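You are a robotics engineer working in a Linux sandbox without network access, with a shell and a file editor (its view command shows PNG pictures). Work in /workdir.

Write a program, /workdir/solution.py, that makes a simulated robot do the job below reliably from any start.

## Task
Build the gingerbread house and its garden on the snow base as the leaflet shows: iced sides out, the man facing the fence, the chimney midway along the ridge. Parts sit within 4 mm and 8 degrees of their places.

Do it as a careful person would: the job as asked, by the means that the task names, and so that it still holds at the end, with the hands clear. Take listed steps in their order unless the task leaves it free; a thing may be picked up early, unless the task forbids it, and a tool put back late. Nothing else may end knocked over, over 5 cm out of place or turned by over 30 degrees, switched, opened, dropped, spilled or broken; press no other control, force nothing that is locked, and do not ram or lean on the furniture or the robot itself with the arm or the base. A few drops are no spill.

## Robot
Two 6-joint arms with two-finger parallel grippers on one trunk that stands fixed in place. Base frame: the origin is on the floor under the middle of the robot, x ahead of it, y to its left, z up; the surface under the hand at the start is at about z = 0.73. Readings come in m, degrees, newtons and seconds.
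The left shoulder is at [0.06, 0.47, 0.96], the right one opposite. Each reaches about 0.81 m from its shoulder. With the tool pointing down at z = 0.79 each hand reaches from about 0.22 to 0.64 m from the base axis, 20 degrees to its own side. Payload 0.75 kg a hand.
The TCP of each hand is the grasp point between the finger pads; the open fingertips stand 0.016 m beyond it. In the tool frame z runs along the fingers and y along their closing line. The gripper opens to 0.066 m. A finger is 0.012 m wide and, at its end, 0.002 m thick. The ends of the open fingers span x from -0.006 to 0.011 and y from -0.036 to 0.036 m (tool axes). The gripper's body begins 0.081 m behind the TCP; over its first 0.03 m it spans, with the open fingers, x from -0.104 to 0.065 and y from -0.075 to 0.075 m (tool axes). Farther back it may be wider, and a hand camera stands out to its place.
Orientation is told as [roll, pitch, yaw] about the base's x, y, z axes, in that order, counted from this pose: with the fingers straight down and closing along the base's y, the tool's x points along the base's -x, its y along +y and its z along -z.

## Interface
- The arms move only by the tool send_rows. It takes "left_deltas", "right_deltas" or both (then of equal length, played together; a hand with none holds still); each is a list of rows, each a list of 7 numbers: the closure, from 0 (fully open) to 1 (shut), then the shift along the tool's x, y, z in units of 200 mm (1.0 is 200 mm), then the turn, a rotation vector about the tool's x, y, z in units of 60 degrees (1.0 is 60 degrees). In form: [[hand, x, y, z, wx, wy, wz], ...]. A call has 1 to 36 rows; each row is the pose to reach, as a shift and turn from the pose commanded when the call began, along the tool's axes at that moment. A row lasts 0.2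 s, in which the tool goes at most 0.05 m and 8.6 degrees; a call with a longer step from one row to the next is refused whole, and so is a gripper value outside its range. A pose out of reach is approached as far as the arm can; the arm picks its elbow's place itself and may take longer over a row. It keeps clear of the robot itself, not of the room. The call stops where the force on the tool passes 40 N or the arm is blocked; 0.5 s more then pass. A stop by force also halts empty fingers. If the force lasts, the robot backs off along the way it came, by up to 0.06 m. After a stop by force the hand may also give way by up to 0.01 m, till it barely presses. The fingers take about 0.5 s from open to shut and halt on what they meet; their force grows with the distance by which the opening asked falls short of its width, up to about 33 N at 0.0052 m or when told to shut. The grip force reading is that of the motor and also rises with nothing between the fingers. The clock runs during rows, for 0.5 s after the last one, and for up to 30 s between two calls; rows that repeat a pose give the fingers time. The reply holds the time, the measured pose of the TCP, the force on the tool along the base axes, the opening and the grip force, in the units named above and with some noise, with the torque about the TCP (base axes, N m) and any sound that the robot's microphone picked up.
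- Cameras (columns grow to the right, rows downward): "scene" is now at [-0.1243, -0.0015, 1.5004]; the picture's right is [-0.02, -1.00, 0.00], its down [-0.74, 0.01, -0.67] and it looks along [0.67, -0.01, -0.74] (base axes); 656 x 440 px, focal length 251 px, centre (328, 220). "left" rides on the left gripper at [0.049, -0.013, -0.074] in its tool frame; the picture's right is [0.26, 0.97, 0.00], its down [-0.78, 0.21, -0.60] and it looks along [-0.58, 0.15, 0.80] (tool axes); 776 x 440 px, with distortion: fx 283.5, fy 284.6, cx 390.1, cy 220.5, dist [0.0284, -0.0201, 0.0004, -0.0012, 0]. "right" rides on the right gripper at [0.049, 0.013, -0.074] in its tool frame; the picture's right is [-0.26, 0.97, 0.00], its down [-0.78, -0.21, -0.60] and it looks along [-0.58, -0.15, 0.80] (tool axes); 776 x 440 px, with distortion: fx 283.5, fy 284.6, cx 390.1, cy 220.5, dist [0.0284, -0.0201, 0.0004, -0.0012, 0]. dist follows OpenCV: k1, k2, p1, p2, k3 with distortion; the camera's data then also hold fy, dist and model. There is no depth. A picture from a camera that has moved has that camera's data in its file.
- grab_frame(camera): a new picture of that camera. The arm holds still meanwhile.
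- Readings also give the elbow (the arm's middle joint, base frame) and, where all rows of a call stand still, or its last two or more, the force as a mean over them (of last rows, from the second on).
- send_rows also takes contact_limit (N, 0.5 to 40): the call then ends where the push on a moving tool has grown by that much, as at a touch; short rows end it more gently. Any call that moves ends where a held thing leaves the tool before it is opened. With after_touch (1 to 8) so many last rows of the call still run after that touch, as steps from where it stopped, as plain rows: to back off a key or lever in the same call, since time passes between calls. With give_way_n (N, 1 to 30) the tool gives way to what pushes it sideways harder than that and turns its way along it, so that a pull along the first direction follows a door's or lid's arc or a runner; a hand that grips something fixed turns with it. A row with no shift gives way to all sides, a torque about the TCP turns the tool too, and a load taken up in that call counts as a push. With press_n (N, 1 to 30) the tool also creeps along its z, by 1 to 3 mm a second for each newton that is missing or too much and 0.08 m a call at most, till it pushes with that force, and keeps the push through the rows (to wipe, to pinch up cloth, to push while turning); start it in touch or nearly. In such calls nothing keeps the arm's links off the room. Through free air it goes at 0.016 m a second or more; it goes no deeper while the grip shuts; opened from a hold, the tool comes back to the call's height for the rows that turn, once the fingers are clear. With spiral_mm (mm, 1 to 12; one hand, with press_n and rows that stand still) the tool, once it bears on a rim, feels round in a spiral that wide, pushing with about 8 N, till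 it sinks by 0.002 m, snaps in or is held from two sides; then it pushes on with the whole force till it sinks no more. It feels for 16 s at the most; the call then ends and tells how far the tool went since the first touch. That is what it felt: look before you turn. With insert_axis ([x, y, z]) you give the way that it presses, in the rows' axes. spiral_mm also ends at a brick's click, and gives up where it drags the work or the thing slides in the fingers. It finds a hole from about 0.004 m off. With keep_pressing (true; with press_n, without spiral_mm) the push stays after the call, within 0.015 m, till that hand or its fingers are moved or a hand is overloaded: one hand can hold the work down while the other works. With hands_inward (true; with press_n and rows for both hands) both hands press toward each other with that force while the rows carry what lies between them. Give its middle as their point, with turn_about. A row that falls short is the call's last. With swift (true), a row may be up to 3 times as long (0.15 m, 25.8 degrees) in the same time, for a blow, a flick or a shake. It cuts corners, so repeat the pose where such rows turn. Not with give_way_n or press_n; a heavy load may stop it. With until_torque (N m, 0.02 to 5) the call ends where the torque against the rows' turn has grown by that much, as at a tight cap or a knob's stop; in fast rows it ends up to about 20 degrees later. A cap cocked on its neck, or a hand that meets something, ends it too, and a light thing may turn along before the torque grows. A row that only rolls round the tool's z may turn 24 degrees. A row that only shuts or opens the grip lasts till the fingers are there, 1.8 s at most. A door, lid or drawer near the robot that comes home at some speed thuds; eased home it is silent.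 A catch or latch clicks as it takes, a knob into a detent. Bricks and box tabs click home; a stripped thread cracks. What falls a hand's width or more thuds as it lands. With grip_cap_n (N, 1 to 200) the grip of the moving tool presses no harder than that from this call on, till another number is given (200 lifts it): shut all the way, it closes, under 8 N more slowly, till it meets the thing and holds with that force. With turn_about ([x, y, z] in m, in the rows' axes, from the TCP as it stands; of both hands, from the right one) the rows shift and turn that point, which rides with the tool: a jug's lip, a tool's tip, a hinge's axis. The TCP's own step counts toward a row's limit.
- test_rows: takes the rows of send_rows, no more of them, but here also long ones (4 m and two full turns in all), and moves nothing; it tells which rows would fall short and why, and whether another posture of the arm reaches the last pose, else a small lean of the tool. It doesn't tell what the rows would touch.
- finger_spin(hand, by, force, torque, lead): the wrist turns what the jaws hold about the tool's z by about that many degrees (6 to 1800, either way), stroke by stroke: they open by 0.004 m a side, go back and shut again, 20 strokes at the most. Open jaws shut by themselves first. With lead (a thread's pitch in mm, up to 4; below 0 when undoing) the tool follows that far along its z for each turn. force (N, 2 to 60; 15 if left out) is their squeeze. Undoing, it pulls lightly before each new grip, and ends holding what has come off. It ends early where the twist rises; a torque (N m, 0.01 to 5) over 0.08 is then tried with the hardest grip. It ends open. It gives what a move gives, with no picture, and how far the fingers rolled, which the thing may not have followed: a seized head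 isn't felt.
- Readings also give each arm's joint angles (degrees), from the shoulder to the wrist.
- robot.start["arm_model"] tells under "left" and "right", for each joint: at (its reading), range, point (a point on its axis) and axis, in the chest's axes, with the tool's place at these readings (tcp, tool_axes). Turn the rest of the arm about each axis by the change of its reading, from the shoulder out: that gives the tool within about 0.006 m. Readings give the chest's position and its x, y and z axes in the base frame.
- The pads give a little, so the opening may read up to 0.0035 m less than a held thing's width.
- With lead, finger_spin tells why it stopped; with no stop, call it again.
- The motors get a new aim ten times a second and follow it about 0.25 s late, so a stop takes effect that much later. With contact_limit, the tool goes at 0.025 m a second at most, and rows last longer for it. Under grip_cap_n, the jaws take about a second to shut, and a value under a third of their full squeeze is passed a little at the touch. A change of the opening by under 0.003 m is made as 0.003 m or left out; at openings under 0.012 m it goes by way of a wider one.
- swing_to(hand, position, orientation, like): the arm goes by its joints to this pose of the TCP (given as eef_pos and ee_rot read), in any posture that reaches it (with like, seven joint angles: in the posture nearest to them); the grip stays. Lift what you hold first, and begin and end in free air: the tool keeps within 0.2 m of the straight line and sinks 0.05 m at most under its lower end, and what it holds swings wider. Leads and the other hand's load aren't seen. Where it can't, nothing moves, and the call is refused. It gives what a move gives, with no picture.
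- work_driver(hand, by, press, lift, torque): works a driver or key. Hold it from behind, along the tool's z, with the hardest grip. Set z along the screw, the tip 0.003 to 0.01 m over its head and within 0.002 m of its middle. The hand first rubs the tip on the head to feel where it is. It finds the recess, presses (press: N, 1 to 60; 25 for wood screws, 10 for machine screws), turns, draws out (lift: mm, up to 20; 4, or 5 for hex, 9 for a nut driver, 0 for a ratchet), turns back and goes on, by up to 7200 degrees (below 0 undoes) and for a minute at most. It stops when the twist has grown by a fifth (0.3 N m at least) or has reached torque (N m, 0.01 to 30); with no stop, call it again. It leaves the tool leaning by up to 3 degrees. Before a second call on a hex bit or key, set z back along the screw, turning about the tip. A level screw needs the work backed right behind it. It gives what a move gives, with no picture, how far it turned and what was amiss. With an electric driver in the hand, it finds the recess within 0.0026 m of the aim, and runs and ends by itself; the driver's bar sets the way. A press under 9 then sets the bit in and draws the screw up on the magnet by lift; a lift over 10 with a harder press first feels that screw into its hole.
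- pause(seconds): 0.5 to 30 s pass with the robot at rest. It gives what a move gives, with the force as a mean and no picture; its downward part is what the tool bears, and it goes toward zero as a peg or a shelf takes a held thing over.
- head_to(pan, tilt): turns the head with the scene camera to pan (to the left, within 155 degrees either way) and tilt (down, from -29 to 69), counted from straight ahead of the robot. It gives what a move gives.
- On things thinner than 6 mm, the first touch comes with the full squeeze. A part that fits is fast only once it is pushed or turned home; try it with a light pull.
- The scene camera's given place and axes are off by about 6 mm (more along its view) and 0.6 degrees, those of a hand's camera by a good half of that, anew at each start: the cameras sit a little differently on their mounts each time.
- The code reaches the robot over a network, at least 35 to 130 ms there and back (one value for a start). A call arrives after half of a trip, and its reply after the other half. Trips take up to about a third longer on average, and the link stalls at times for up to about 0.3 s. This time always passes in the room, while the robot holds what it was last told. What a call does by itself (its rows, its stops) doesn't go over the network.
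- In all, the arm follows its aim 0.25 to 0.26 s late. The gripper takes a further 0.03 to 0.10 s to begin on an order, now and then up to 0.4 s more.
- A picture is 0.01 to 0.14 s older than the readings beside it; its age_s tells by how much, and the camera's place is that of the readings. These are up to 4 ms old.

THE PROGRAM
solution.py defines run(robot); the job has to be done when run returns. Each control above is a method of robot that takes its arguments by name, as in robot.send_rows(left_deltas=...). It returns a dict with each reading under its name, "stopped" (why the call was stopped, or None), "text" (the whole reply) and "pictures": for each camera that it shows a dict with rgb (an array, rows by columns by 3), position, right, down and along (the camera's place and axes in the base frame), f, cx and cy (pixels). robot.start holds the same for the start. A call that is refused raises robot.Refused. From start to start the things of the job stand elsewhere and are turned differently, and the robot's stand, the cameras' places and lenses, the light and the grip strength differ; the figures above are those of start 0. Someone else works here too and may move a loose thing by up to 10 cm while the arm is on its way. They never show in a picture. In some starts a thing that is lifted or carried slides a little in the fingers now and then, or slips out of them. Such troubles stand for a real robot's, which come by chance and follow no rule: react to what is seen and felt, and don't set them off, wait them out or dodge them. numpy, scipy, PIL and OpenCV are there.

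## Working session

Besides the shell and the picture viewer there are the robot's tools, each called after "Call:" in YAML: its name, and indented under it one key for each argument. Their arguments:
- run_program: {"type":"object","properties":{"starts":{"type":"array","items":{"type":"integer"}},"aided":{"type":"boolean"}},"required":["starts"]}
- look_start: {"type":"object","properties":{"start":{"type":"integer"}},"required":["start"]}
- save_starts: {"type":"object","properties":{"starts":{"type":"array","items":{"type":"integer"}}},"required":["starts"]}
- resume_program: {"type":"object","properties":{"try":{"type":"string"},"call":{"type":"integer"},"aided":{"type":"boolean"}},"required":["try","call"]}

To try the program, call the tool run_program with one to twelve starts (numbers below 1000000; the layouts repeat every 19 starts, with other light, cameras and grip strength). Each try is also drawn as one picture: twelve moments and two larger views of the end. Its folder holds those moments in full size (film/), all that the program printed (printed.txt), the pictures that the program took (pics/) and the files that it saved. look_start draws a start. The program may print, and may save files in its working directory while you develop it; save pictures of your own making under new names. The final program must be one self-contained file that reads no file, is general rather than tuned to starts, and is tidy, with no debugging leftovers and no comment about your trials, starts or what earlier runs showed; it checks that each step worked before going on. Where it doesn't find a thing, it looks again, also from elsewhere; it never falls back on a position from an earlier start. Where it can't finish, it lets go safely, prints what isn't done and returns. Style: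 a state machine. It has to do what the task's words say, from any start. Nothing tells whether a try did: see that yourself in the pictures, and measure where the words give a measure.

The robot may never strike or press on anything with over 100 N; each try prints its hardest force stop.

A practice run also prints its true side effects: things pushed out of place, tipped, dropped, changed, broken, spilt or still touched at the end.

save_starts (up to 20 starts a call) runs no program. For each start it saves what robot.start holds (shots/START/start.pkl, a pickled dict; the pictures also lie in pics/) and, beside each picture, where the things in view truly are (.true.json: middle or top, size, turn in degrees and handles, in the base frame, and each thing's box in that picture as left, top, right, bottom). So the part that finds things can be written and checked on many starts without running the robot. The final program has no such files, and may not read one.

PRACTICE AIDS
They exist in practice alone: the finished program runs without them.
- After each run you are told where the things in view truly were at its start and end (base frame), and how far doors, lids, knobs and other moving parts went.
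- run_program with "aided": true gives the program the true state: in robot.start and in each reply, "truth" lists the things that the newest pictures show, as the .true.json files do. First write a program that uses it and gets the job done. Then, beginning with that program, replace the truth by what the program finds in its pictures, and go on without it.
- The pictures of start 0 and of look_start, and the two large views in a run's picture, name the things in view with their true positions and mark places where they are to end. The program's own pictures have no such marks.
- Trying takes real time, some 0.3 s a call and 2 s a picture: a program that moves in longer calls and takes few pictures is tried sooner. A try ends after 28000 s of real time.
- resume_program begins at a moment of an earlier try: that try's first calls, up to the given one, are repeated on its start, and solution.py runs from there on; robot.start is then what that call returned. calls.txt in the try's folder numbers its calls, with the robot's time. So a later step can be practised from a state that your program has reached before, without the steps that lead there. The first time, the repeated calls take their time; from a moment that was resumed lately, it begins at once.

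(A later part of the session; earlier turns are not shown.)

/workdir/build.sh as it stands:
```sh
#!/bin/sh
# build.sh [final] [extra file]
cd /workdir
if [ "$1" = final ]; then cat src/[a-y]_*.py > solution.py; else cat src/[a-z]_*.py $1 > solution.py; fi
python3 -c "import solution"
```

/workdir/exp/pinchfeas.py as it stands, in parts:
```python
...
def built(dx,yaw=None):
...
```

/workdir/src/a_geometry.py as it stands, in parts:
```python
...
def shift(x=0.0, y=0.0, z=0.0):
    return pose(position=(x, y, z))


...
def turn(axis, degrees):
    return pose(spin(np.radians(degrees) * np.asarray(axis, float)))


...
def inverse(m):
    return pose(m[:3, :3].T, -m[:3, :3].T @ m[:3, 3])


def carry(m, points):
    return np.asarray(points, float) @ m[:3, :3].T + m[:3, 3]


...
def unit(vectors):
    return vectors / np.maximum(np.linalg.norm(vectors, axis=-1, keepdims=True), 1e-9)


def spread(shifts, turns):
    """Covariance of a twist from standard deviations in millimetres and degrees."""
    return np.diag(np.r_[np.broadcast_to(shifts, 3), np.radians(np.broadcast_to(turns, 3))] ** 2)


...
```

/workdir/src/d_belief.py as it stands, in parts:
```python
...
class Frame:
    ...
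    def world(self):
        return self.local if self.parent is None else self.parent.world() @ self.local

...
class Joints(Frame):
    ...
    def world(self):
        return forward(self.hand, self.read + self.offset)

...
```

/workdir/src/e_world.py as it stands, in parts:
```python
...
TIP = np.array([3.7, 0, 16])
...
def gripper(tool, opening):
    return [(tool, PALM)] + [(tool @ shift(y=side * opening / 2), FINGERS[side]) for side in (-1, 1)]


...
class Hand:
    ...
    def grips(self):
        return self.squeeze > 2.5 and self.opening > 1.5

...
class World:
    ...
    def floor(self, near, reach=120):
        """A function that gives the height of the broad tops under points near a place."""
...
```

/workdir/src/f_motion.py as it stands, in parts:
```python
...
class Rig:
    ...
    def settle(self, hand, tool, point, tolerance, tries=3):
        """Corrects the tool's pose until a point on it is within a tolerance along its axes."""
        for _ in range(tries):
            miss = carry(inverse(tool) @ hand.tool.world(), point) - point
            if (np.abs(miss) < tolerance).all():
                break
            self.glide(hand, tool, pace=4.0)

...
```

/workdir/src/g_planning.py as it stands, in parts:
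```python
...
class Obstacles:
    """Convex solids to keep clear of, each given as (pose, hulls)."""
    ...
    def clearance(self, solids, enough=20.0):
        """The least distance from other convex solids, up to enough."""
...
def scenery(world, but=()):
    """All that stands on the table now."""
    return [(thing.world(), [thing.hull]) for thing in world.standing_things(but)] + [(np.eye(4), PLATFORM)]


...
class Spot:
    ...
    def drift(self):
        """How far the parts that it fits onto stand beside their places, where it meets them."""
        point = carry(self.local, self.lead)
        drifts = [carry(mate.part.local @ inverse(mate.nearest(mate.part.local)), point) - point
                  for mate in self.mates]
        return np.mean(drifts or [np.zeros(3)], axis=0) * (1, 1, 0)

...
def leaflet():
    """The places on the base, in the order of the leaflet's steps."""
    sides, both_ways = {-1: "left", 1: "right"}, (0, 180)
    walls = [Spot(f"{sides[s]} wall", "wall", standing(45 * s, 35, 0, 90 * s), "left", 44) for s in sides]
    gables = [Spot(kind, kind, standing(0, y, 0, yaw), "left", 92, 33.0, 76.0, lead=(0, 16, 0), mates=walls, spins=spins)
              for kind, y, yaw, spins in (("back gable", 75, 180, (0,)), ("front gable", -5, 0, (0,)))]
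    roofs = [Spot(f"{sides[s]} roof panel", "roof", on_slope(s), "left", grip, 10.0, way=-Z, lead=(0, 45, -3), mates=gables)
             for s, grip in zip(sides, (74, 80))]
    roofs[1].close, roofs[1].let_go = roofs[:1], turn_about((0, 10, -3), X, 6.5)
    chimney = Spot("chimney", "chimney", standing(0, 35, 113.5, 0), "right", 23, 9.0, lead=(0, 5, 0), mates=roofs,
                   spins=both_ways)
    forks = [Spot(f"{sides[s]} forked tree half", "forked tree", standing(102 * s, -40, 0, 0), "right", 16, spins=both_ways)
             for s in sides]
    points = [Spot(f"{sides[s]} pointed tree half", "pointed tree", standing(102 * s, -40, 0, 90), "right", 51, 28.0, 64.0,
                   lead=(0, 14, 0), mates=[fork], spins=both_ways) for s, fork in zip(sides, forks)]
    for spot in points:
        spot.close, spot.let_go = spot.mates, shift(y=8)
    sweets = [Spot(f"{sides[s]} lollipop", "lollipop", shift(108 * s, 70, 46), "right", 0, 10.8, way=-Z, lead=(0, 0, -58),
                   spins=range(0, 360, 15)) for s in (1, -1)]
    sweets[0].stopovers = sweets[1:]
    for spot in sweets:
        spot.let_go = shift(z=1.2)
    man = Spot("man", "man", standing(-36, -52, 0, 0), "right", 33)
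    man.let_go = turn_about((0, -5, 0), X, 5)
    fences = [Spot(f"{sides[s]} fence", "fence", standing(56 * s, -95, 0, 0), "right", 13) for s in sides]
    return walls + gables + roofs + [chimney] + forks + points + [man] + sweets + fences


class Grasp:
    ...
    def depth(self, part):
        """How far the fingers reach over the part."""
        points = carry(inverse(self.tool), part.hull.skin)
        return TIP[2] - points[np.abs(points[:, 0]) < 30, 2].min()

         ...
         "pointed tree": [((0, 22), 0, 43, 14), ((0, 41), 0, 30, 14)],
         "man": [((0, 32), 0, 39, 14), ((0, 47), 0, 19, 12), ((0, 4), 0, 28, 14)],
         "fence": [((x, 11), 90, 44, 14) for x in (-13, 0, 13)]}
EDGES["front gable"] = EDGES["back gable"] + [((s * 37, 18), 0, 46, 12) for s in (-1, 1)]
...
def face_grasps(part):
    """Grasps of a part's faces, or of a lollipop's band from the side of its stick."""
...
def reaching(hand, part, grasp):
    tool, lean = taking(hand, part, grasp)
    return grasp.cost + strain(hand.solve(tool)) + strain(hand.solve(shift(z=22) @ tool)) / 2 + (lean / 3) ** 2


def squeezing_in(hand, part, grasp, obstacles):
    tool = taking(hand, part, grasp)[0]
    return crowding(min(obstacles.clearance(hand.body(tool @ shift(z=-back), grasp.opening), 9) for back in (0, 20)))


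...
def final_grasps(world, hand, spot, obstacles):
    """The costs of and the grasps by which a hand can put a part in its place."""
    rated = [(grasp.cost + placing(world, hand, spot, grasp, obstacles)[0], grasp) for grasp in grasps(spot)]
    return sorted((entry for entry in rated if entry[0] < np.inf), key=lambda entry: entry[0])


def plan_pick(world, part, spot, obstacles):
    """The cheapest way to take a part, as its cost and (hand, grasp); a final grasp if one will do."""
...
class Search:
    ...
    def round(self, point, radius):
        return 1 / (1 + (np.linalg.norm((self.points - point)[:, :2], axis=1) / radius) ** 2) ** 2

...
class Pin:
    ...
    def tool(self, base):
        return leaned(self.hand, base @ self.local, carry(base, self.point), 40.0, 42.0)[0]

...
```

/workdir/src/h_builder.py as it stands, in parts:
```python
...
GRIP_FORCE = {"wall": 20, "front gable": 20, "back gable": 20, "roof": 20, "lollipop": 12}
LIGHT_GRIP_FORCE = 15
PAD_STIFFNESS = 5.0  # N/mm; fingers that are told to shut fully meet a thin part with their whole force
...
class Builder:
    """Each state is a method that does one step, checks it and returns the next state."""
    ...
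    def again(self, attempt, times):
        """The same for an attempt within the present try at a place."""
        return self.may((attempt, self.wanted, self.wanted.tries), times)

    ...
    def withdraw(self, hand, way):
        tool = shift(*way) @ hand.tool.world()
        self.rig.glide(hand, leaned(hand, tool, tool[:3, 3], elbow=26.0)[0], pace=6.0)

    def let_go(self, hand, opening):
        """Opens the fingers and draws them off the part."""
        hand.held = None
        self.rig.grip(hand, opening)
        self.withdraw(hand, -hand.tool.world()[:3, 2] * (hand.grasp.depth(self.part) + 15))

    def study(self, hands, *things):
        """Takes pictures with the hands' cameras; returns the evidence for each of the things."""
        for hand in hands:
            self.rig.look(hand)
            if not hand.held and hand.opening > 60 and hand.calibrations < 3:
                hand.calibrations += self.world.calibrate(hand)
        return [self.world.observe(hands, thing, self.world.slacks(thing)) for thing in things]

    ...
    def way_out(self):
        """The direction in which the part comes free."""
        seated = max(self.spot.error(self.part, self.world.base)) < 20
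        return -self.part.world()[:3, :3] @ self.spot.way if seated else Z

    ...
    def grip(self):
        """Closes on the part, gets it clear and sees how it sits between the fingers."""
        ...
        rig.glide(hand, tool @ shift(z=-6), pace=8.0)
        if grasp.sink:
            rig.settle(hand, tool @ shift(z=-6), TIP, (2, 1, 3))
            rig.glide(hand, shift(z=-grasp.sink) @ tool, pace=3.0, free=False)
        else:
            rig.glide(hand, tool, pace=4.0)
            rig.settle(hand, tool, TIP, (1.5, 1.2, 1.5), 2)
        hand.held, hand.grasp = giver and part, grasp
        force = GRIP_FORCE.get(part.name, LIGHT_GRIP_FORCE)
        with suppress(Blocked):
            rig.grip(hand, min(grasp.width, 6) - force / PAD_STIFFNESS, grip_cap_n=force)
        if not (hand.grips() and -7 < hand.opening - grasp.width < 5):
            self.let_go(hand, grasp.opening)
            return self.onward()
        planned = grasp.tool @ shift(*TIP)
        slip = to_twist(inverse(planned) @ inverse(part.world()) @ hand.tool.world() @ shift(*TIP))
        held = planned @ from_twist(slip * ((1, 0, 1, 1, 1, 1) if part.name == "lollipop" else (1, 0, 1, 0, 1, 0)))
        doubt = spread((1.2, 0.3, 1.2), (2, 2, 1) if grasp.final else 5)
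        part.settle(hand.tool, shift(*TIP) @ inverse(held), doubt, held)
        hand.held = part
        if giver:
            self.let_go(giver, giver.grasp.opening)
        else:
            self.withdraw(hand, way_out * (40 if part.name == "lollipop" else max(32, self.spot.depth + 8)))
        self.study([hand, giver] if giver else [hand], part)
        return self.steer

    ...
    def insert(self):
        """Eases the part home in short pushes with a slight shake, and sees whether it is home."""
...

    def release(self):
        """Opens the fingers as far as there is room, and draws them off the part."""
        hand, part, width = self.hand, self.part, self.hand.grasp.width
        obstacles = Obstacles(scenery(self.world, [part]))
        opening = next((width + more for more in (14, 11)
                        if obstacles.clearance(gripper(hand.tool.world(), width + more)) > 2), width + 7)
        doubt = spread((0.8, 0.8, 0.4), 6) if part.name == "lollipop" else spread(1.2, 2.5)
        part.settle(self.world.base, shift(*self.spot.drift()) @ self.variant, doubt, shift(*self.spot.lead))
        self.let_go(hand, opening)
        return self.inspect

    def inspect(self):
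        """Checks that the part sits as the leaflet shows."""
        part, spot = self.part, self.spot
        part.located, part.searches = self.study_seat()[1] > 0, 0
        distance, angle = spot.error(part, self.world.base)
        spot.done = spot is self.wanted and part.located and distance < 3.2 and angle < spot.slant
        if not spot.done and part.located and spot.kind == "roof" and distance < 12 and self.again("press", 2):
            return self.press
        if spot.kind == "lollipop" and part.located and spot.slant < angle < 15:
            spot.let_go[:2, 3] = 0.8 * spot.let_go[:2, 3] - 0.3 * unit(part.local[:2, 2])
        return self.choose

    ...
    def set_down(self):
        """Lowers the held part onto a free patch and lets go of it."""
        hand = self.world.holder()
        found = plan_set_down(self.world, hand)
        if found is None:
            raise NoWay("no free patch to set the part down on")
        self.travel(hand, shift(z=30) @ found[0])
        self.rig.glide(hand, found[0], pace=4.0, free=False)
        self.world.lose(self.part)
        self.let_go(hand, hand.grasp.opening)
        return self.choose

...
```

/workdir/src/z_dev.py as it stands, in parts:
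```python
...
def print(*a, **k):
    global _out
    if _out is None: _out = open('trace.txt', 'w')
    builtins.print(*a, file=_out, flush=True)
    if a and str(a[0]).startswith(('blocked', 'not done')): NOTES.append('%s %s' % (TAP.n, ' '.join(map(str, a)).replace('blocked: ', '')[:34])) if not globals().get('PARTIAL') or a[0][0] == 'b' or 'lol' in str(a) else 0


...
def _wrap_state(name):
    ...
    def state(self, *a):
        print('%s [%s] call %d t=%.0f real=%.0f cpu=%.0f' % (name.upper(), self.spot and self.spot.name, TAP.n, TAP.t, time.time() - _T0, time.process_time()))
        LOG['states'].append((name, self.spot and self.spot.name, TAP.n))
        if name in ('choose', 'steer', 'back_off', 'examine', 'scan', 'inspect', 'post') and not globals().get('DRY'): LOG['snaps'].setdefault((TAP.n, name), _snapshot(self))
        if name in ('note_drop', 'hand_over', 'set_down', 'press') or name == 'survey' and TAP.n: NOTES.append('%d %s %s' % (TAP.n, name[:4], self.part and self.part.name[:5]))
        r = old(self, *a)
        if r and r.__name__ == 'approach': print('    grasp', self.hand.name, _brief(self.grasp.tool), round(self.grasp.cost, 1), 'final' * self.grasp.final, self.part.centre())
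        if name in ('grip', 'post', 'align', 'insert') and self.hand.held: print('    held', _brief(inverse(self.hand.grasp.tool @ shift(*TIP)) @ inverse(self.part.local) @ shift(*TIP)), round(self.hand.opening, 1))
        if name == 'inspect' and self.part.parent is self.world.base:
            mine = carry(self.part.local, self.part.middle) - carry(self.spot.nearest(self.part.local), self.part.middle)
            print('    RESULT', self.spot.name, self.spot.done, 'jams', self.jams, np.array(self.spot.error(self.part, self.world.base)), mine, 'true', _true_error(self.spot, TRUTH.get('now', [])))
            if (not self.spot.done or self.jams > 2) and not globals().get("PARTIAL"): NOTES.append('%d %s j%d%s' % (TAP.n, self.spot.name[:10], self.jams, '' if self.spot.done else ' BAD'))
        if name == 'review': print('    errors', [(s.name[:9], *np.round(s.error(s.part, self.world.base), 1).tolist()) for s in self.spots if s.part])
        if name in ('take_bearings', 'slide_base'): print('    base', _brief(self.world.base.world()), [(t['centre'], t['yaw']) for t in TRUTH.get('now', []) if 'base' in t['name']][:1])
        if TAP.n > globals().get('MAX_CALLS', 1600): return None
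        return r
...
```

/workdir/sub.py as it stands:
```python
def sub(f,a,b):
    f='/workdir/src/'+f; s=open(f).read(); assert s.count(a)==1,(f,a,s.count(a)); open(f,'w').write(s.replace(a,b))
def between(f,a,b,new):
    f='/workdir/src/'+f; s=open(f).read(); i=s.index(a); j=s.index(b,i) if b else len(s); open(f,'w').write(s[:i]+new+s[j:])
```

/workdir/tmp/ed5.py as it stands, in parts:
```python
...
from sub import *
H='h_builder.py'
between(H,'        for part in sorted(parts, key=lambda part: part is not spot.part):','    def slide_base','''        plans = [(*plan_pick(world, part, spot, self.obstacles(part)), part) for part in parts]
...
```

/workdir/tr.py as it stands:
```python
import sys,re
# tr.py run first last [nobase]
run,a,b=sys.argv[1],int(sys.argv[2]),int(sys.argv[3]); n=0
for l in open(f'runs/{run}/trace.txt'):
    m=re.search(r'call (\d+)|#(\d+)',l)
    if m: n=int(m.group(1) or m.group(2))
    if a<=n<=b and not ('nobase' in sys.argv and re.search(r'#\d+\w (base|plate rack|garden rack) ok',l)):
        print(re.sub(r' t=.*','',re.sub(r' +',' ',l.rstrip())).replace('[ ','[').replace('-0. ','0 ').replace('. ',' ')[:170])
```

View /workdir/tmp/m.png

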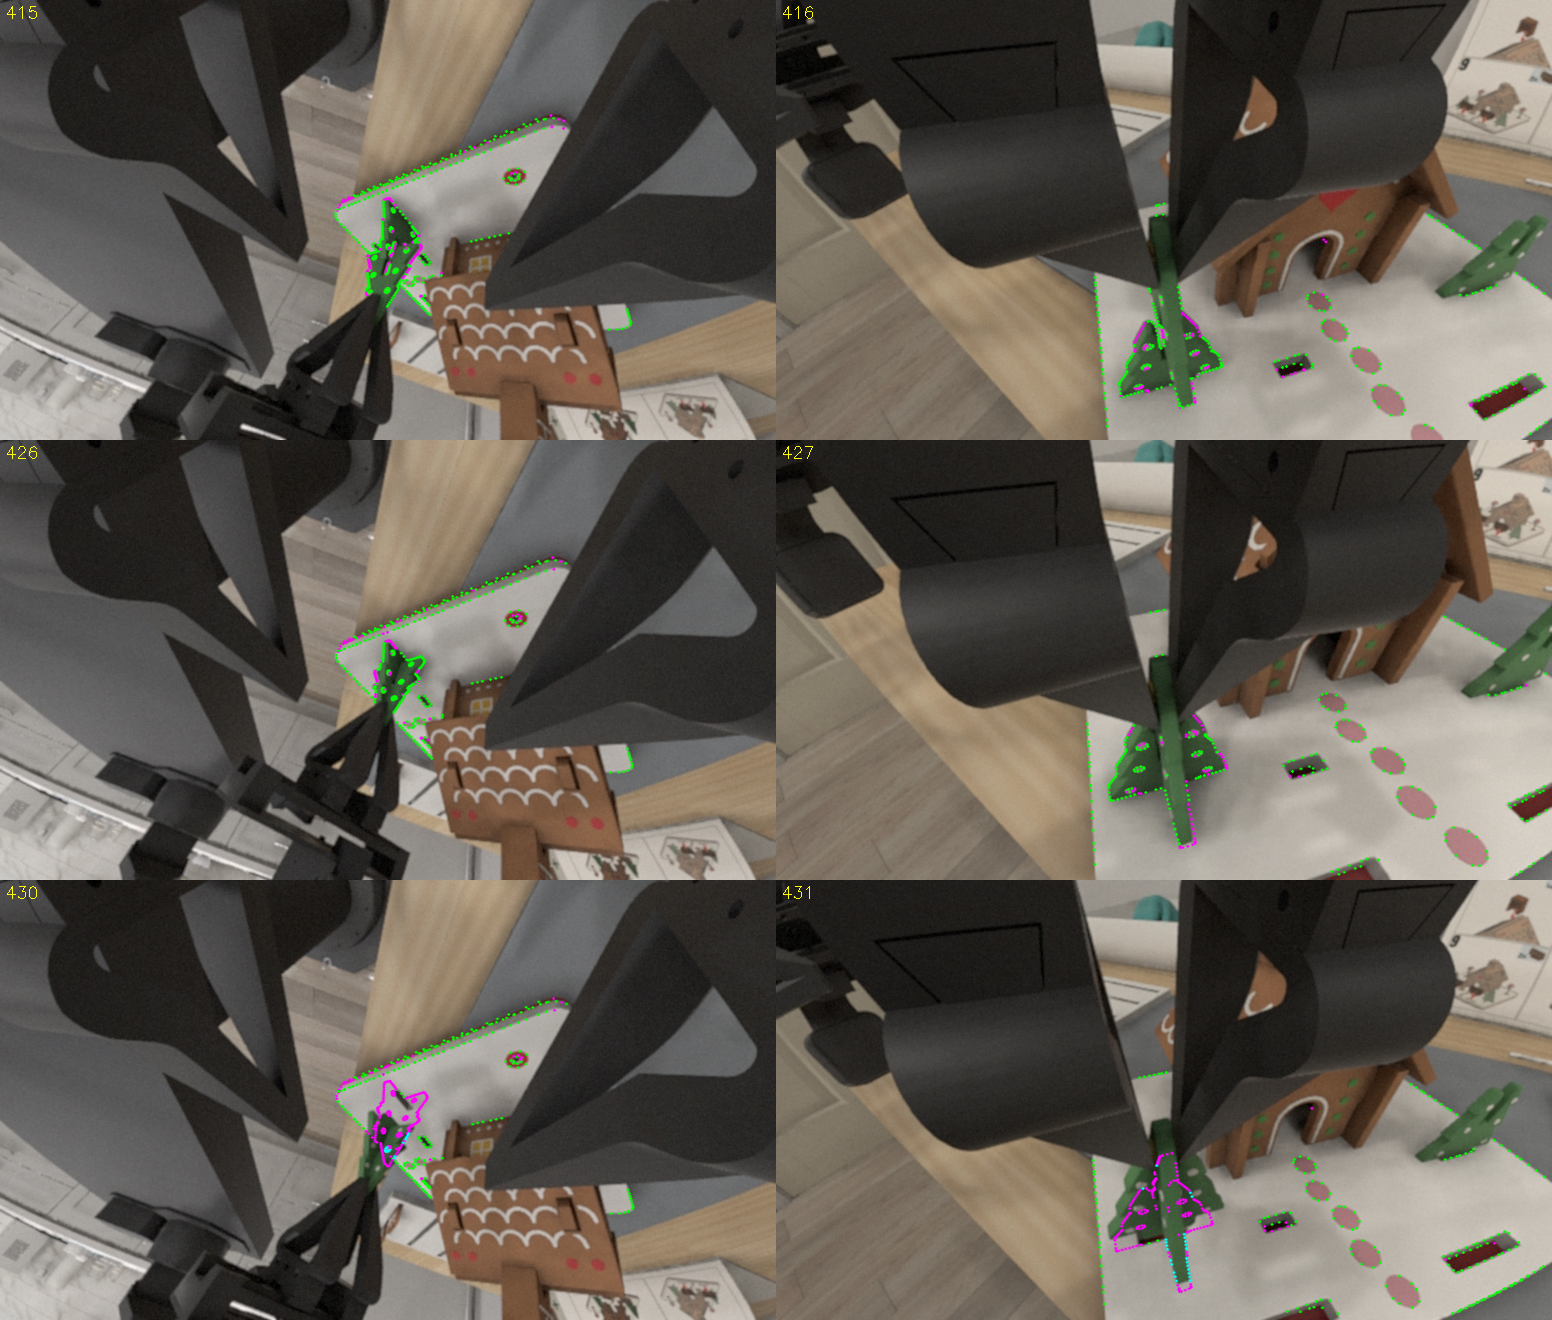

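```bash
cd /workdir; cat > tmp/a.py <<'E'
import pickle,glob,numpy as np
for d in sorted(glob.glob('runs/034_start*')):
    L=pickle.load(open(d+'/log.pkl','rb')); out=[]
    for name,spot,n in L['states']:
        if name=='release' and n<len(L['calls']):
            c=L['calls'][n]; k=[k for k in c[1] if 'deltas' in k][0]; h=k[:-7]
            want=66*(1-c[1][k][0][0]); got=c[2][h+'_opening']*1000
            if abs(want-got)>1.5: out.append((spot[:12],n,round(want,1),round(got,1),c[2][h+'_gripper_force'],L['calls'][n+1][2][h+'_opening']))
    print(d,out)
E
python3 tmp/a.py; python3 tr.py 034_start9 596 640 | cut -c1-200
```

```text
runs/034_start0 []
runs/034_start1 []
runs/034_start14 []
runs/034_start3 []
runs/034_start4 [('left pointed', 427, 13.0, 8.0, 0.0, 0.008)]
runs/034_start9 []
 base ok | #597l e51 q0.88 s116 z1.1 d0.2/0.1 | #598r e39 q0.94 s45 z0.3 d0.2/0.1
 lollipop ok | #597l e-3 q0.00 s4 z0.0 d0.4/0.6 | #598r e31 q0.87 s35 z0.4 d0.3/0.6
 seat #599 [-0.4 -0.5 13.1 -0.4 0 -0.1] [-0.7, -1.1, 1.1]
 nudge #604 5 [-1.1 1.2] [-0.2 0.6]
 seat #607 [-0.4 0.3 6.2 -0.4 0.3 -0.2] [-1.3, -1.9, 0.8]
 held [-0.4 0.6 -2.2 1.4 -1 0.2] 18.9
INSERT [right lollipop] call 607
 seat #607 [-0.4 0.3 6.2 -0.4 0.3 -0.2] [-1.3, -1.9, 0.8]
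 seat #608 [1.4 1.2 -2.8 0 -0.1 -0.1] [2.4, 3.4, 5.4]
 base ok | #609l e51 q0.89 s118 z1.0 d0.3/0.1 | #610r e41 q0.94 s51 z0.7 d0.4/0.1
 lollipop ok | #609l e-1 q0.03 s2 z0.0 d0.2/0.3 | #610r e28 q0.86 s31 z0.6 d0.1/0.3
 seat #610 [2 1.2 -3 -0.1 -0.4 -0.3]
 held [-0.3 0.6 -2.2 1.2 -0.8 0.1] 18.9
BALANCE [right lollipop] call 610
 nudge #613 3 [1.8 -1.1] [-0.2 0.5]
RELEASE [right lollipop] call 613
 snug ball [-0.3 -0.5 -0.8] tip [0 -0.9] hop [0.8 0.6 0.5] y [-1 0.]
INSPECT [right lollipop] call 615
 base ok | #616l e52 q0.88 s119 z1.9 d0.7/0.1 | #617r e29 q0.87 s35 z0.8 d0.6/0.1
 lollipop ok | #617r e12 q0.73 s26 z2.0 d5.6/10.2
 RESULT right lollipop False jams 1 [5.7 10.2] [-4 -4 0.2] true None
CHOOSE [right lollipop] call 617
 grasp right [-0.9 -3.5 10 -88.3 115 32.1] 1.3 final [555.9 -20.3 774.1]
APPROACH [right lollipop] call 617
 base ok | #619r e21 q0.66 s64 z0.5 d0.2/0.2
 lollipop ok | #619r e19 q0.76 s24 z0.6 d0.1/0.5
 base ok | #621r e29 q0.73 s67 z0.6 d0.3/0.1
 lollipop ok | #621r e30 q0.86 s35 z0.4 d0.2/0.5
GRIP [right lollipop] call 621
 lollipop ok | #628r e29 q0.83 s42 z1.0 d1.0/0.5
 held [-1.4 0.2 -0.5 -0.2 0.5 0 ] 19.8
STEER [right lollipop] call 628
BRING [right lollipop] call 628
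POST [right lollipop] call 630
 base ok | #631l e52 q0.88 s120 z0.6 d0.2/0.1 | #632r e39 q0.92 s52 z0.4 d0.4/0.1
 lollipop ok | #631l e-4 q0.07 s5 z0.5 d0.1/0.1 | #632r e34 q0.87 s41 z0.5 d0.5/0.1
 held [-1.2 0.3 -0.9 -0.2 0.5 0 ] 19.8
ALIGN [right lollipop] call 632
 base ok | #634l e54 q0.89 s121 z0.2 d0.1/0.0 | #635r e35 q0.84 s51 z0.6 d0.2/0.1
 lollipop ok | #634l e-3 q0.07 s4 z0.1 d0.1/0.1 | #635r e32 q0.84 s41 z0.3 d0.2/0.1
 seat #636 [-0.8 -1.8 9.4 -0.4 0.5 -0.4] [-5.9, -3.8, 0.5]
 seat #637 [-0.1 -0.1 11 0.1 0.3 -0.3] [0.4, 0.3, -2.6]
 nudge #637 0 [-0.3 0.5] [-0.3 0.5]
 seat #640 [-0.2 0.5 7 -0.1 0 0.1] [-0.9, -0.8, 1.2]
 held [-1.1 0.3 -1 -0.1 0.5 0 ] 19.8
INSERT [right lollipop] call 640
 seat #640 [-0.2 0.5 7 -0.1 0 0.1] [-0.9, -0.8, 1.2]
```

```bash
cd /workdir; cat exp/jumps.py | head -30; python3 exp/jumps.py 043 2>&1 | tail -30
```

```text
import sys; sys.path.insert(0,'/workdir')
from dev import *
for name in sys.argv[1:]:
    R=Run(name); last={}; out=[]
    for i,c in enumerate(R.calls):
        tr=c[2].get('truth')
        if not tr: continue
        for t in tr:
            k=t.get('id',t['name']); 
            if sum(u['name']==t['name'] for u in tr)>1 or any(w in t['name'] for w in('wall','roof','tree','fence')): continue
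            p=np.array(t['centre'])*1000
            if k in last and np.linalg.norm(p-last[k][0])>8: out.append('%s %d-%d %s %s'%(k[-9:],last[k][1],i+1,(p-last[k][0]).round(),R.state(i+1)))
            last[k]=(p,i+1)
    print(name,[o for o in out if ('base' in o[:10] and 'slide' not in o) or (o.split()[0] not in o.split('(')[-1] and o.split()[-1][:4] not in o[:10] and 'base' not in o[:10] and 'slide' not in o and 'lollipop' in o[:10])][:6])
print(tr[0])
Traceback (most recent call last):
  File "/workdir/exp/jumps.py", line 4, in <module>
    R=Run(name); last={}; out=[]
  File "/workdir/dev.py", line 33, in __init__
    s.name=name; s.L=pickle.load(open(f'/workdir/runs/{name}/log.pkl','rb')); s.calls=s.L['calls']; s.obs=s.L['obs']
                                 ~~~~^^^^^^^^^^^^^^^^^^^^^^^^^^^^^^^^^^^^^^
FileNotFoundError: [Errno 2] No such file or directory: '/workdir/runs/043/log.pkl'
```

```bash
cd /workdir; cat > tmp/a.py <<'E'
import pickle,glob,numpy as np,sys
for d in sorted(glob.glob('runs/043_start*'))+['runs/034_start9']:
    L=pickle.load(open(d+'/log.pkl','rb')); last={}; out=[]
    st=lambda n:[s for s in L['states'] if s[2]<n][-1]
    for i,c in enumerate(L['calls']):
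        for t in c[2].get('truth') or []:
            if not any(w in t['name'] for w in ('chimney','d man','base')): continue
            k=t['name']; p=np.array(t['centre'])*1000
            if k in last and np.linalg.norm(p-last[k][0])>6 and st(i+1)[0]!='slide_base' and (st(i+1)[1] or '')[:3] not in k: out.append('%s %d-%d %s %s tilt %s'%(k[-7:],last[k][1],i+1,(p-last[k][0]).round(),st(i+1)[:2],t['tilt']))
            last[k]=(p,i+1)
    print(d,out[:5])
E
python3 tmp/a.py
```

```text
runs/043_start13 []
runs/043_start18 []
runs/043_start2 ["chimney 31-32 [-4. 43.  0.] ('examine', 'right lollipop') tilt 0"]
runs/043_start21 []
runs/043_start26 []
runs/043_start32 []
runs/043_start37 []
runs/043_start7 []
runs/034_start9 ["ead man 610-611 [ 38. -11. -19.] ('balance', 'right lollipop') tilt 90"]
```

```bash
cd /workdir; cat dev.py; grep -n "^CHOOSE\|^REVIEW\|identify" runs/034_start9/trace.txt | tail -22 | cut -c1-200; sed -n '/^def ball_grasps/,/^def taking/p' src/g_planning.py
```

```text
import glob,pickle,time,os
_d=os.path.dirname(os.path.abspath(__file__))
for _f in sorted(glob.glob(_d+'/src/[a-z]_*.py')): exec(compile(open(_f).read(),_f,'exec'))
np.set_printoptions(precision=2,suppress=True,linewidth=200)
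def save(n,im): cv2.imwrite('/workdir/tmp/'+n,np.ascontiguousarray(im[:,:,::-1]))
def canvas(view,k=2): return cv2.resize(view.rgb.astype(np.uint8),None,fx=k,fy=k,interpolation=cv2.INTER_CUBIC)
def draw(im,m,k=2):
    px=m.outline.project(m.place)[0]; fit=getattr(m,'fitting',np.zeros(len(px),bool))
    if len(fit)!=len(px): fit=np.zeros(len(px),bool)
    for p,f in zip(px,fit): cv2.circle(im,tuple(int(v) for v in np.rint(((p+.5)*k-.5)*8)),8,(0,255,0) if f else (255,0,255),-1,cv2.LINE_AA,3)
def tile(ims,nc,flip=False):
    ims=[np.ascontiguousarray(i[::-1,::-1]) if flip else i for i in ims]
    while len(ims)%nc: ims.append(ims[0]*0)
    return np.vstack([np.hstack(ims[r:r+nc]) for r in range(0,len(ims),nc)])
def info(m): return 'q%.2f s%.0f/%.0f z%.1f'%(m.quality,m.support,m.expected_support,getattr(m,'surprise',-1))
def brief(M): return np.r_[M[:3,3],np.degrees(to_twist(M)[3:])]
def rectify(v,CO,ext,res,z=0):
    U,V=np.meshgrid(np.arange(ext[0],ext[1],res),np.arange(ext[3],ext[2],-res)); pc=carry(CO,np.stack([U,V,U*0+z],-1))
    uv=v.pixels(pc).astype(np.float32); uv[(pc[...,2]<10)|(np.abs(pc[...,:2]).max(-1)>1.7*pc[...,2])]=-10
    return cv2.remap(v.rgb.astype(np.uint8),uv[...,0],uv[...,1],cv2.INTER_CUBIC)
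def grid(im,ext,res,step=10):
    im=np.ascontiguousarray(im); o=im.copy()
    for u in np.arange(np.ceil(ext[0]/step)*step,ext[1],step):
        x=int(round((u-ext[0])/res)); cv2.line(o,(x,0),(x,9999),(0,255,255),1)
        for a in (im,o): cv2.putText(a,'%d'%u,(x+2,12),0,0.4,(255,255,0),1)
    for w in np.arange(np.ceil(ext[2]/step)*step,ext[3],step):
        y=int(round((ext[3]-w)/res)); cv2.line(o,(0,y),(9999,y),(0,255,255),1)
        for a in (im,o): cv2.putText(a,'%d'%w,(2,y-2),0,0.4,(255,255,0),1)
    return cv2.addWeighted(im,0.7,o,0.3,0)
import json
class Run:
    def __init__(s,name):
        s.name=name; s.L=pickle.load(open(f'/workdir/runs/{name}/log.pkl','rb')); s.calls=s.L['calls']; s.obs=s.L['obs']
        fs=sorted([f for f in glob.glob(f'/workdir/runs/{name}/pics/*.png') if '/000_' not in f],key=lambda f:int(f.split('/')[-1].split('_')[0]))
        s.files=dict(zip([i+1 for i,c in enumerate(s.calls) if c[0]=='grab_frame'][::-1],fs[::-1]))
    def camera(s,n): return s.calls[n-1][1]['camera']
    def picture(s,n): return dict(s.calls[n-1][2]['pictures'][s.camera(n)],rgb=cv2.imread(s.files[n])[:,:,::-1] if n in s.files else np.zeros((440,656 if s.camera(n)=="scene" else 776,3)))
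    def view(s,n): return View(s.picture(n))
    def state(s,n): return [x for x in s.L['states'] if x[2]<n][-1][:2]
    def snaps(s): return list(s.L['snaps'])
    def builder(s,n,name=None):
        key=[k for k in s.L['snaps'] if k[0]<=n and name in (None,k[1])][-1]
        return restore(s.L['snaps'][key],None,lambda who,k: s.view(k) if k else None)
print=builtins.print
np.set_printoptions(precision=2,suppress=True,linewidth=200)
881:CHOOSE [right lollipop] call 769 t=1101 real=2035 cpu=139
919:CHOOSE [right lollipop] call 802 t=1132 real=2096 cpu=143
957:CHOOSE [right lollipop] call 831 t=1159 real=2152 cpu=146
996:CHOOSE [right lollipop] call 868 t=1193 real=2220 cpu=150
1034:CHOOSE [right lollipop] call 903 t=1228 real=2292 cpu=154
1073:CHOOSE [right lollipop] call 942 t=1264 real=2362 cpu=157
1112:CHOOSE [right lollipop] call 974 t=1296 real=2423 cpu=161
1153:CHOOSE [right lollipop] call 1006 t=1327 real=2479 cpu=164
1192:CHOOSE [right lollipop] call 1041 t=1360 real=2542 cpu=167
1228:CHOOSE [left fence] call 1068 t=1390 real=2604 cpu=171
1263:CHOOSE [right fence] call 1096 t=1432 real=2674 cpu=176
1264:REVIEW [None] call 1096 t=1432 real=2674 cpu=176
1319:CHOOSE [None] call 1104 t=1455 real=2699 cpu=182
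1335:    identify man near [407.2 -29.3 761.8] e63 [410.8 -29.4 755.6] [-0.9  0.2 10. ] true [417. -30. 758.] -110.0 90
1336:CHOOSE [man] call 1113 t=1484 real=2729 cpu=189
1337:CHOOSE [man] call 1113 t=1484 real=2729 cpu=190
1338:CHOOSE [man] call 1113 t=1484 real=2730 cpu=190
1339:CHOOSE [man] call 1113 t=1484 real=2730 cpu=191
1340:CHOOSE [man] call 1113 t=1484 real=2731 cpu=191
1341:CHOOSE [man] call 1113 t=1484 real=2731 cpu=192
1342:CHOOSE [man] call 1113 t=1484 real=2732 cpu=192
1343:REVIEW [None] call 1113 t=1484 real=2732 cpu=192
def ball_grasps(part):
    """Grasps of a lollipop's ball from above, however it lies. Its stick would break in a grip."""
    into, found = pose(part.world()[:3, :3].T), []
    for yaw, tilt, sway, depth in product(range(0, 360, 10), range(-50, 51, 10), range(-30, 31, 10), (4.5, 2.5)):
        tool = into @ turn(Z, yaw) @ turn(X, 180 + sway) @ turn(Y, tilt) @ shift(z=depth) @ shift(*-TIP)
        if abs(tool[2, 1]) < 0.72 and tool[2, 2] < 0.75:
            cost = 4 * tool[2, 1] ** 2 + (tilt / 45) ** 2 + (sway / 15) ** 2 + 4.5 - depth
            found.append(Grasp(tool, 22.0, cost, play=2.5 * depth + 2))
    return found


def crowding(room):
    return np.inf if room < -1 else (max(0, 9 - room) / 4) ** 2 + 4 * max(0, 1.5 - room)


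def cheapest(options, more):
    """The option with the least sum of its first entry and a further cost, which is dear to reckon."""
    best = (np.inf, None)
    for option in sorted(options, key=lambda option: option[0]):
        if option[0] >= best[0]:
            break
        best = min(best, (option[0] + more(*option[1:]), option[1:]), key=lambda entry: entry[0])
    return best


def taking(hand, part, grasp):
```

```bash
cd /workdir; cat exp/pinchfeas.py; python3 show.py 034_start9 $(python3 - <<'E'
import pickle
L=pickle.load(open('runs/034_start9/log.pkl','rb'))
print(','.join([str(i+1) for i,c in enumerate(L['calls']) if c[0]=='grab_frame' and 1104<i+1<=1113][-2:]))
E
) 1.0 2 - raw
```

```text
from dev import *
def built(dx,yaw=None):
    w=World(); w.mat.local=shift(487+dx,35,738); w.base.located=True
    B=stage(w,'right')
    if yaw is not None: B=shift(*B[:3,3])@turn(Z,yaw)
    w.base.local=inverse(w.mat.world())@B
    spots=leaflet(); used=[]
    for s in spots:
        p=next(p for p in w.parts if p.name==s.kind and p not in used); used.append(p); s.part=p
        if s.kind in('man','fence'): continue
        p.settle(w.base,s.local,spread(1,1)); p.located=True; s.done=True
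    return w,spots
if __name__=='__main__':
  for dx in (0,50):
    w,spots=built(dx); print(dx,w.base.world()[:3,3])
    for s in spots:
        if s.kind!='lollipop': continue
        obs=Obstacles(scenery(w,[s.part])); H=w.base.world()@s.local
        for ax in (0,90,45,135):
            for h in w.hands.values():
                opts=[]
                for flip,dev_,tilt,sway in product((0,180),(-15,0,15),range(-50,51,10),range(-40,41,10)):
                    tool=H@turn(Z,ax-90+flip+dev_)@turn(X,180)@turn(X,sway)@turn(Y,-tilt)@ON_BALL
                    opts.append((strain(h.solve(tool))+(tilt/35)**2+(sway/20)**2+(dev_/12)**2,tool,flip,dev_,tilt,sway))
                c,f=cheapest(opts,lambda tool,*a: crowding(min(obs.clearance(h.body(tool@shift(z=-b),40),9) for b in (0,20))))
                print(s.name,ax,h.name,round(c,1),f and f[1:])
```

View /workdir/tmp/m.png

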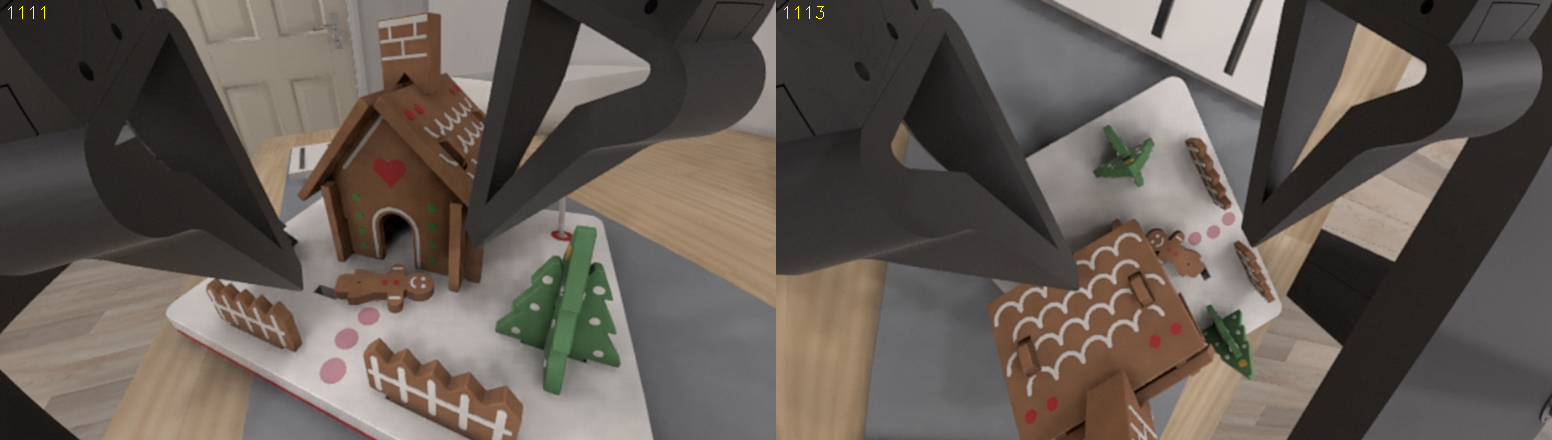

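```bash
cd /workdir; cat > tmp/e.py <<'E'
from sub import *
sub('g_planning.py','''"right", 51, 28.0, 64.0,''','''"right", 51, 24.0, 60.0,''')
sub('g_planning.py','''spot.mates, shift(y=8)''','''spot.mates, shift(y=12)''')
sub('g_planning.py','''((0, 4), 0, 28, 14)],
''','''((0, 4), 0, 28, 14),
                 *(((s * 15.5, 32), 90, 10, 11) for s in (-1, 1)), *(((s * 15, 18.5), 90, 37, 12) for s in (-1, 1))],
''')
between('h_builder.py','    def release(self):','    def inspect(self):','''    def release(self):
        """Opens the fingers as far as there is room; if they are caught between two parts, it tries higher up."""
        hand, part, width = self.hand, self.part, self.hand.grasp.width
        obstacles = Obstacles(scenery(self.world, [part]))
        opening = next((width + more for more in (14, 11)
                        if obstacles.clearance(gripper(hand.tool.world(), width + more)) > 2), width + 7)
        hand.held = None
        self.rig.grip(hand, opening)
        if hand.opening < min(opening - 3, width + 4) and self.again("open", 2):
            self.squeeze(hand)
            self.withdraw(hand, self.way_out() * 6)
            return self.release
        doubt = spread((0.8, 0.8, 0.4), 6) if part.name == "lollipop" else spread(1.2, 2.5)
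        part.settle(self.world.base, shift(*self.spot.drift()) @ self.variant, doubt, shift(*self.spot.lead))
        self.draw_off(hand)
        return self.inspect

''')
between('h_builder.py','    def let_go(self','    def study(self','''    def squeeze(self, hand):
        """Shuts the fingers on the part; tells whether they hold something of its width."""
        force = GRIP_FORCE.get(self.part.name, LIGHT_GRIP_FORCE)
        with suppress(Blocked):
            self.rig.grip(hand, min(hand.grasp.width, 6) - force / PAD_STIFFNESS, grip_cap_n=force)
        return hand.grips() and -7 < hand.opening - hand.grasp.width < 5

    def draw_off(self, hand):
        self.withdraw(hand, -hand.tool.world()[:3, 2] * (hand.grasp.depth(self.part) + 15))

    def let_go(self, hand):
        hand.held = None
        self.rig.grip(hand, hand.grasp.opening)
        self.draw_off(hand)

''')
sub('h_builder.py','''        force = GRIP_FORCE.get(part.name, LIGHT_GRIP_FORCE)
        with suppress(Blocked):
            rig.grip(hand, min(grasp.width, 6) - force / PAD_STIFFNESS, grip_cap_n=force)
        if not (hand.grips() and -7 < hand.opening - grasp.width < 5):
            self.let_go(hand, grasp.opening)
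''','''        if not self.squeeze(hand):
            self.let_go(hand)
''')
sub('h_builder.py','self.let_go(giver, giver.grasp.opening)','self.let_go(giver)')
sub('h_builder.py','self.let_go(hand, hand.grasp.opening)','self.let_go(hand)')
E
python3 tmp/e.py; sed -n 150,230p src/z_dev.py
cat > exp/lyfeas.py <<'E'
import sys; sys.path.insert(0,'/workdir'); sys.path.insert(0,'/workdir/exp')
from pinchfeas import *
rng=np.random.default_rng(1)
for name in sys.argv[2:]:
    res=[]
    for k in range(int(sys.argv[1])):
        w,spots=built(0)
        s=next(s for s in spots if s.name==name); p=s.part
        for o in spots:
            if o.kind in('man','fence') and (o.kind!='fence' or k%2) and spots.index(o)>=0: o.part.settle(w.base,o.local,spread(1,1)); o.done=True
        s.done=False; home=carry(s.local,p.middle)
        others=Obstacles(scenery(w,[p,w.base,w.mat,w.table]))
        while True:
            xy=home[:2]+rng.uniform(30,100)*unit(rng.normal(size=2))
            L=shift(*xy,0)@turn(Z,rng.uniform(0,360))@turn(X,rng.choice([0,180]))@(turn(X,81) if s.kind=='lollipop' else np.eye(4))@shift(*-p.middle)
            M=w.base.world()@L; pts=carry(M,p.hull.corners); on=abs(xy[0])<135 and abs(xy[1])<109
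            hs=w.base.world()[2,3] if on else float(w.floor(carry(M,p.middle))(carry(M,p.middle)[None])[0]) if 0 else w.base.world()[2,3]-16
            M=shift(z=hs-pts[:,2].min())@M
            if others.clearance([(M,[p.hull])],2)>0.5 and (on or Obstacles([(w.base.world(),[w.base.hull])]).clearance([(M,[p.hull])],2)>0.5): break
        p.settle(w.mat,inverse(w.mat.world())@M,spread(1,1))
        c,f=plan_pick(w,p,s,Obstacles(scenery(w,[p])))
        res.append((c,xy.round(),on))
    print(name,sum(r[0]<np.inf for r in res),'/',len(res),'fails',[tuple(r[1].astype(int).tolist()) for r in res if r[0]==np.inf],flush=True)
E
time python3 exp/lyfeas.py 20 man chimney "left fence" "right pointed tree half" "left lollipop"
```

```text
        a = miss(); old_nudge(self, hand, point, goal, way, *more); print('      nudge #%d' % TAP.n, TAP.n - n, a, miss())
    Rig.nudge = nudge
    old_let = Builder.let_go
    def let_go(self, hand, opening):
        if self.part.name == 'lollipop' and self.part.parent is self.world.base:
            B = inverse(self.world.base.world() @ self.spot.local); L = B @ hand.tool.world() @ HELD[0]; old_grip = self.rig.grip
            def grip(h, opening, **k):
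                del self.rig.grip; old_grip(h, opening, **k); M = B @ hand.tool.world() @ HELD[0]
                print('      snug ball', L[:3, 3], 'tip', carry(L, (0, 0, -58))[:2], 'hop', (M - L)[:3, 3], 'y', (B @ hand.tool.world())[:2, 1])
            self.rig.grip = grip
        old_let(self, hand, opening)
    Builder.let_go = let_go
    old_release = Builder.release
    def release(self):
        HELD[:] = [self.part.local]; return old_release(self)
    Builder.release = release


HELD = []
def run(robot):
    global TAP
    TAP = Tap(robot); _wrap_observe(); _wrap_short()
    src = Builder.__dict__
    names = list(src)
    for name in names[names.index('survey'):]:
        if callable(src[name]) and not name.startswith('_'): _wrap_state(name)
    if 'RESUME' in globals():
        b = restore(base64.b64decode(RESUME[0]), TAP); first = getattr(b, RESUME[1])
        for h in b.world.hands.values(): b.rig.look(h)
    else:
        b = Builder(TAP); first = b.survey
    try:
        b.run(globals().get('dev_setup', lambda b: None)(b) or first)
    except Exception:
        print(traceback.format_exc()); NOTES.append(traceback.format_exc()[-300:])
    finally:
        try:
            TAP.grab_frame(camera='scene')
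            errs = {s.name: _true_error(s, TRUTH.get('now', [])) for s in b.spots}
            for k, e in errs.items(): print('FINAL', k, e)
            bad = [k[:10] for k, e in errs.items() if e is not None and np.linalg.norm(e[:3]) < 60 and (np.linalg.norm(e[:3]) > 4 or abs(e[3]) > 8 or abs(e[4] - 45 * ('roof' in k)) > 8)]
        except Exception: bad = ['?']
        pickle.dump(LOG, open('log.pkl', 'wb'))
        builtins.print('NOTES', '; '.join(NOTES)[-700:]); builtins.print('OFF', bad, 'calls', TAP.n, 't', TAP.t, 'real %.0f cpu %.0f' % (time.time() - _T0, time.process_time()))
man 20 / 20 fails []
chimney 1 / 20 fails [(57, 35), (-78, 14), (50, 36), (-93, 34), (89, 58), (80, 43), (-90, 55), (9, -44), (31, -58), (9, -51), (12, -58), (-3, -27), (98, 26), (-45, 35), (50, -50), (-70, 27), (47, -50), (26, -48), (-83, 39)]
left fence 17 / 20 fails [(37, -66), (-69, -144), (24, -49)]
right pointed tree half 11 / 20 fails [(162, 29), (122, -18), (107, 18), (82, 41), (73, -133), (124, 17), (104, -77), (95, 6), (177, 7)]
left lollipop 19 / 20 fails [(-40, 50)]
real	1m11.294s
user	1m6.874s
sys	0m0.205s
```

```bash
cd /workdir; cat > tmp/e.py <<'E'
from sub import *
between('z_dev.py','    old_let = Builder.let_go','HELD = []','''    old_release = Builder.release
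    def release(self):
        if self.part.name == 'lollipop':
            hand, held = self.hand, self.part.local; B = inverse(self.world.base.world() @ self.spot.local); L = B @ hand.tool.world() @ held; old_grip = self.rig.grip
            def grip(h, opening, **k):
                del self.rig.grip; old_grip(h, opening, **k); M = B @ hand.tool.world() @ held
                print('      snug ball', L[:3, 3], 'tip', carry(L, (0, 0, -58))[:2], 'hop', (M - L)[:3, 3], 'x', (B @ hand.tool.world())[:2, 0], 'bias', self.spot.let_go[:2, 3])
            self.rig.grip = grip
        return old_release(self)
    Builder.release = release


''')
sub('z_dev.py',"HELD = []\n","")
sub('z_dev.py',"globals().get('MAX_CALLS', 1600)","globals().get('MAX_CALLS', 2200)")
E
python3 tmp/e.py
cat > tmp/a.py <<'E'
import sys; sys.path.insert(0,'/workdir'); sys.path.insert(0,'/workdir/exp')
from pinchfeas import *
w,spots=built(0); s=next(s for s in spots if s.name=='chimney'); p=s.part; s.done=False
M=w.base.world()@shift(9,-60,12)@turn(Z,80)@shift(*-p.middle); p.settle(w.mat,inverse(w.mat.world())@M,spread(1,1))
obs=Obstacles(scenery(w,[p]))
print([len(final_grasps(w,h,s,obs)) for h in w.hands.values()])
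for g in face_grasps(p):
    if g.width==32:
        t=p.world()@g.tool
        if t[2,2]<-0.5: print(t[:3,2],t[:3,1],carry(t,TIP)[2],[ (round(reaching(h,p,g),1),round(squeezing_in(h,p,g,obs),1)) for h in w.hands.values()])
E
python3 tmp/a.py
```

```text
[54, 12]
[ 0.47 -0.53 -0.71] [-0.74 -0.67  0.  ] 763.8786796564403 [(inf, inf), (np.float64(6.1), inf)]
[ 0.47 -0.53 -0.71] [ 0.74  0.67 -0.  ] 763.8786796564403 [(inf, inf), (np.float64(5.1), inf)]
[ 0.33 -0.37 -0.87] [-0.74 -0.67  0.  ] 763.4019237886466 [(np.float64(2.1), inf), (np.float64(0.9), inf)]
[ 0.33 -0.37 -0.87] [ 0.74  0.67 -0.  ] 763.4019237886467 [(np.float64(1.1), inf), (np.float64(1.0), inf)]
[ 0.17 -0.19 -0.97] [-0.74 -0.67  0.  ] 763.1022225211328 [(np.float64(5.4), inf), (np.float64(0.6), inf)]
[ 0.17 -0.19 -0.97] [ 0.74  0.67 -0.  ] 763.1022225211328 [(np.float64(0.5), inf), (np.float64(0.8), inf)]
[ 0. -0. -1.] [-0.74 -0.67  0.  ] 763.0 [(inf, inf), (np.float64(0.7), inf)]
[ 0. -0. -1.] [ 0.74  0.67 -0.  ] 763.0 [(inf, inf), (np.float64(0.7), inf)]
[-0.17  0.19 -0.97] [-0.74 -0.67 -0.  ] 763.1022225211328 [(inf, inf), (np.float64(0.7), inf)]
[-0.17  0.19 -0.97] [0.74 0.67 0.  ] 763.1022225211328 [(inf, inf), (np.float64(0.7), inf)]
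[-0.33  0.37 -0.87] [-0.74 -0.67 -0.  ] 763.4019237886467 [(inf, inf), (np.float64(0.8), inf)]
[-0.33  0.37 -0.87] [0.74 0.67 0.  ] 763.4019237886466 [(inf, inf), (np.float64(0.6), inf)]
[-0.47  0.53 -0.71] [-0.74 -0.67 -0.  ] 763.8786796564403 [(inf, inf), (np.float64(0.8), inf)]
[-0.47  0.53 -0.71] [0.74 0.67 0.  ] 763.8786796564403 [(inf, inf), (np.float64(0.6), inf)]
```

```bash
cd /workdir; ./build.sh; cat exp/dry.py | head -20; timeout 500 python3 exp/dry.py 2>&1 | tail -5; cp -r src old/src_044
```

```text
"""Dry run on a kinematic fake robot with perfect, stubbed vision.  dry.py dx [extra file]"""
import sys,os,pickle,time; sys.path.insert(0,'/workdir'); os.chdir('/workdir/tmp')
import solution as S; from solution import *
from builtins import print
S0=pickle.load(open('/workdir/shots/2/start.pkl','rb'))
dx=float(sys.argv[1]); yaw=float(sys.argv[2]) if len(sys.argv)>2 else -117
S.lag=lambda hand,q,way: np.zeros(6)
class Fake:
    Refused=KeyError
    def __init__(s):
        s.q={h:read_joints(S0,h) for h in HANDS}; s.o=dict.fromkeys(HANDS,66.); s.t=0; s.start=dict(s.rep(),pictures=S0['pictures'])
    def rep(s):
        r=dict(stopped=None,text='',t=s.t)
        for h in HANDS:
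            M=forward(h,s.q[h]); r[h+'_eef_pos']=M[:3,3]/1000; r[h+'_ee_rot']=Rotation.from_matrix(M[:3,:3]@FINGERS_DOWN).as_euler('xyz',degrees=True)
            r[h+'_joint angles']=np.insert(np.degrees(s.q[h]*JOINT_SIGNS[h]),2,0); r[h+'_opening']=s.o[h]/1000; r[h+'_contact_force']=np.zeros(3)
        return r
    def send_rows(s,**k):
        for h in HANDS:
            if h+'_deltas' in k:
Traceback (most recent call last):
  File "/workdir/exp/dry.py", line 6, in <module>
    dx=float(sys.argv[1]); yaw=float(sys.argv[2]) if len(sys.argv)>2 else -117
             ~~~~~~~~^^^
IndexError: list index out of range
```

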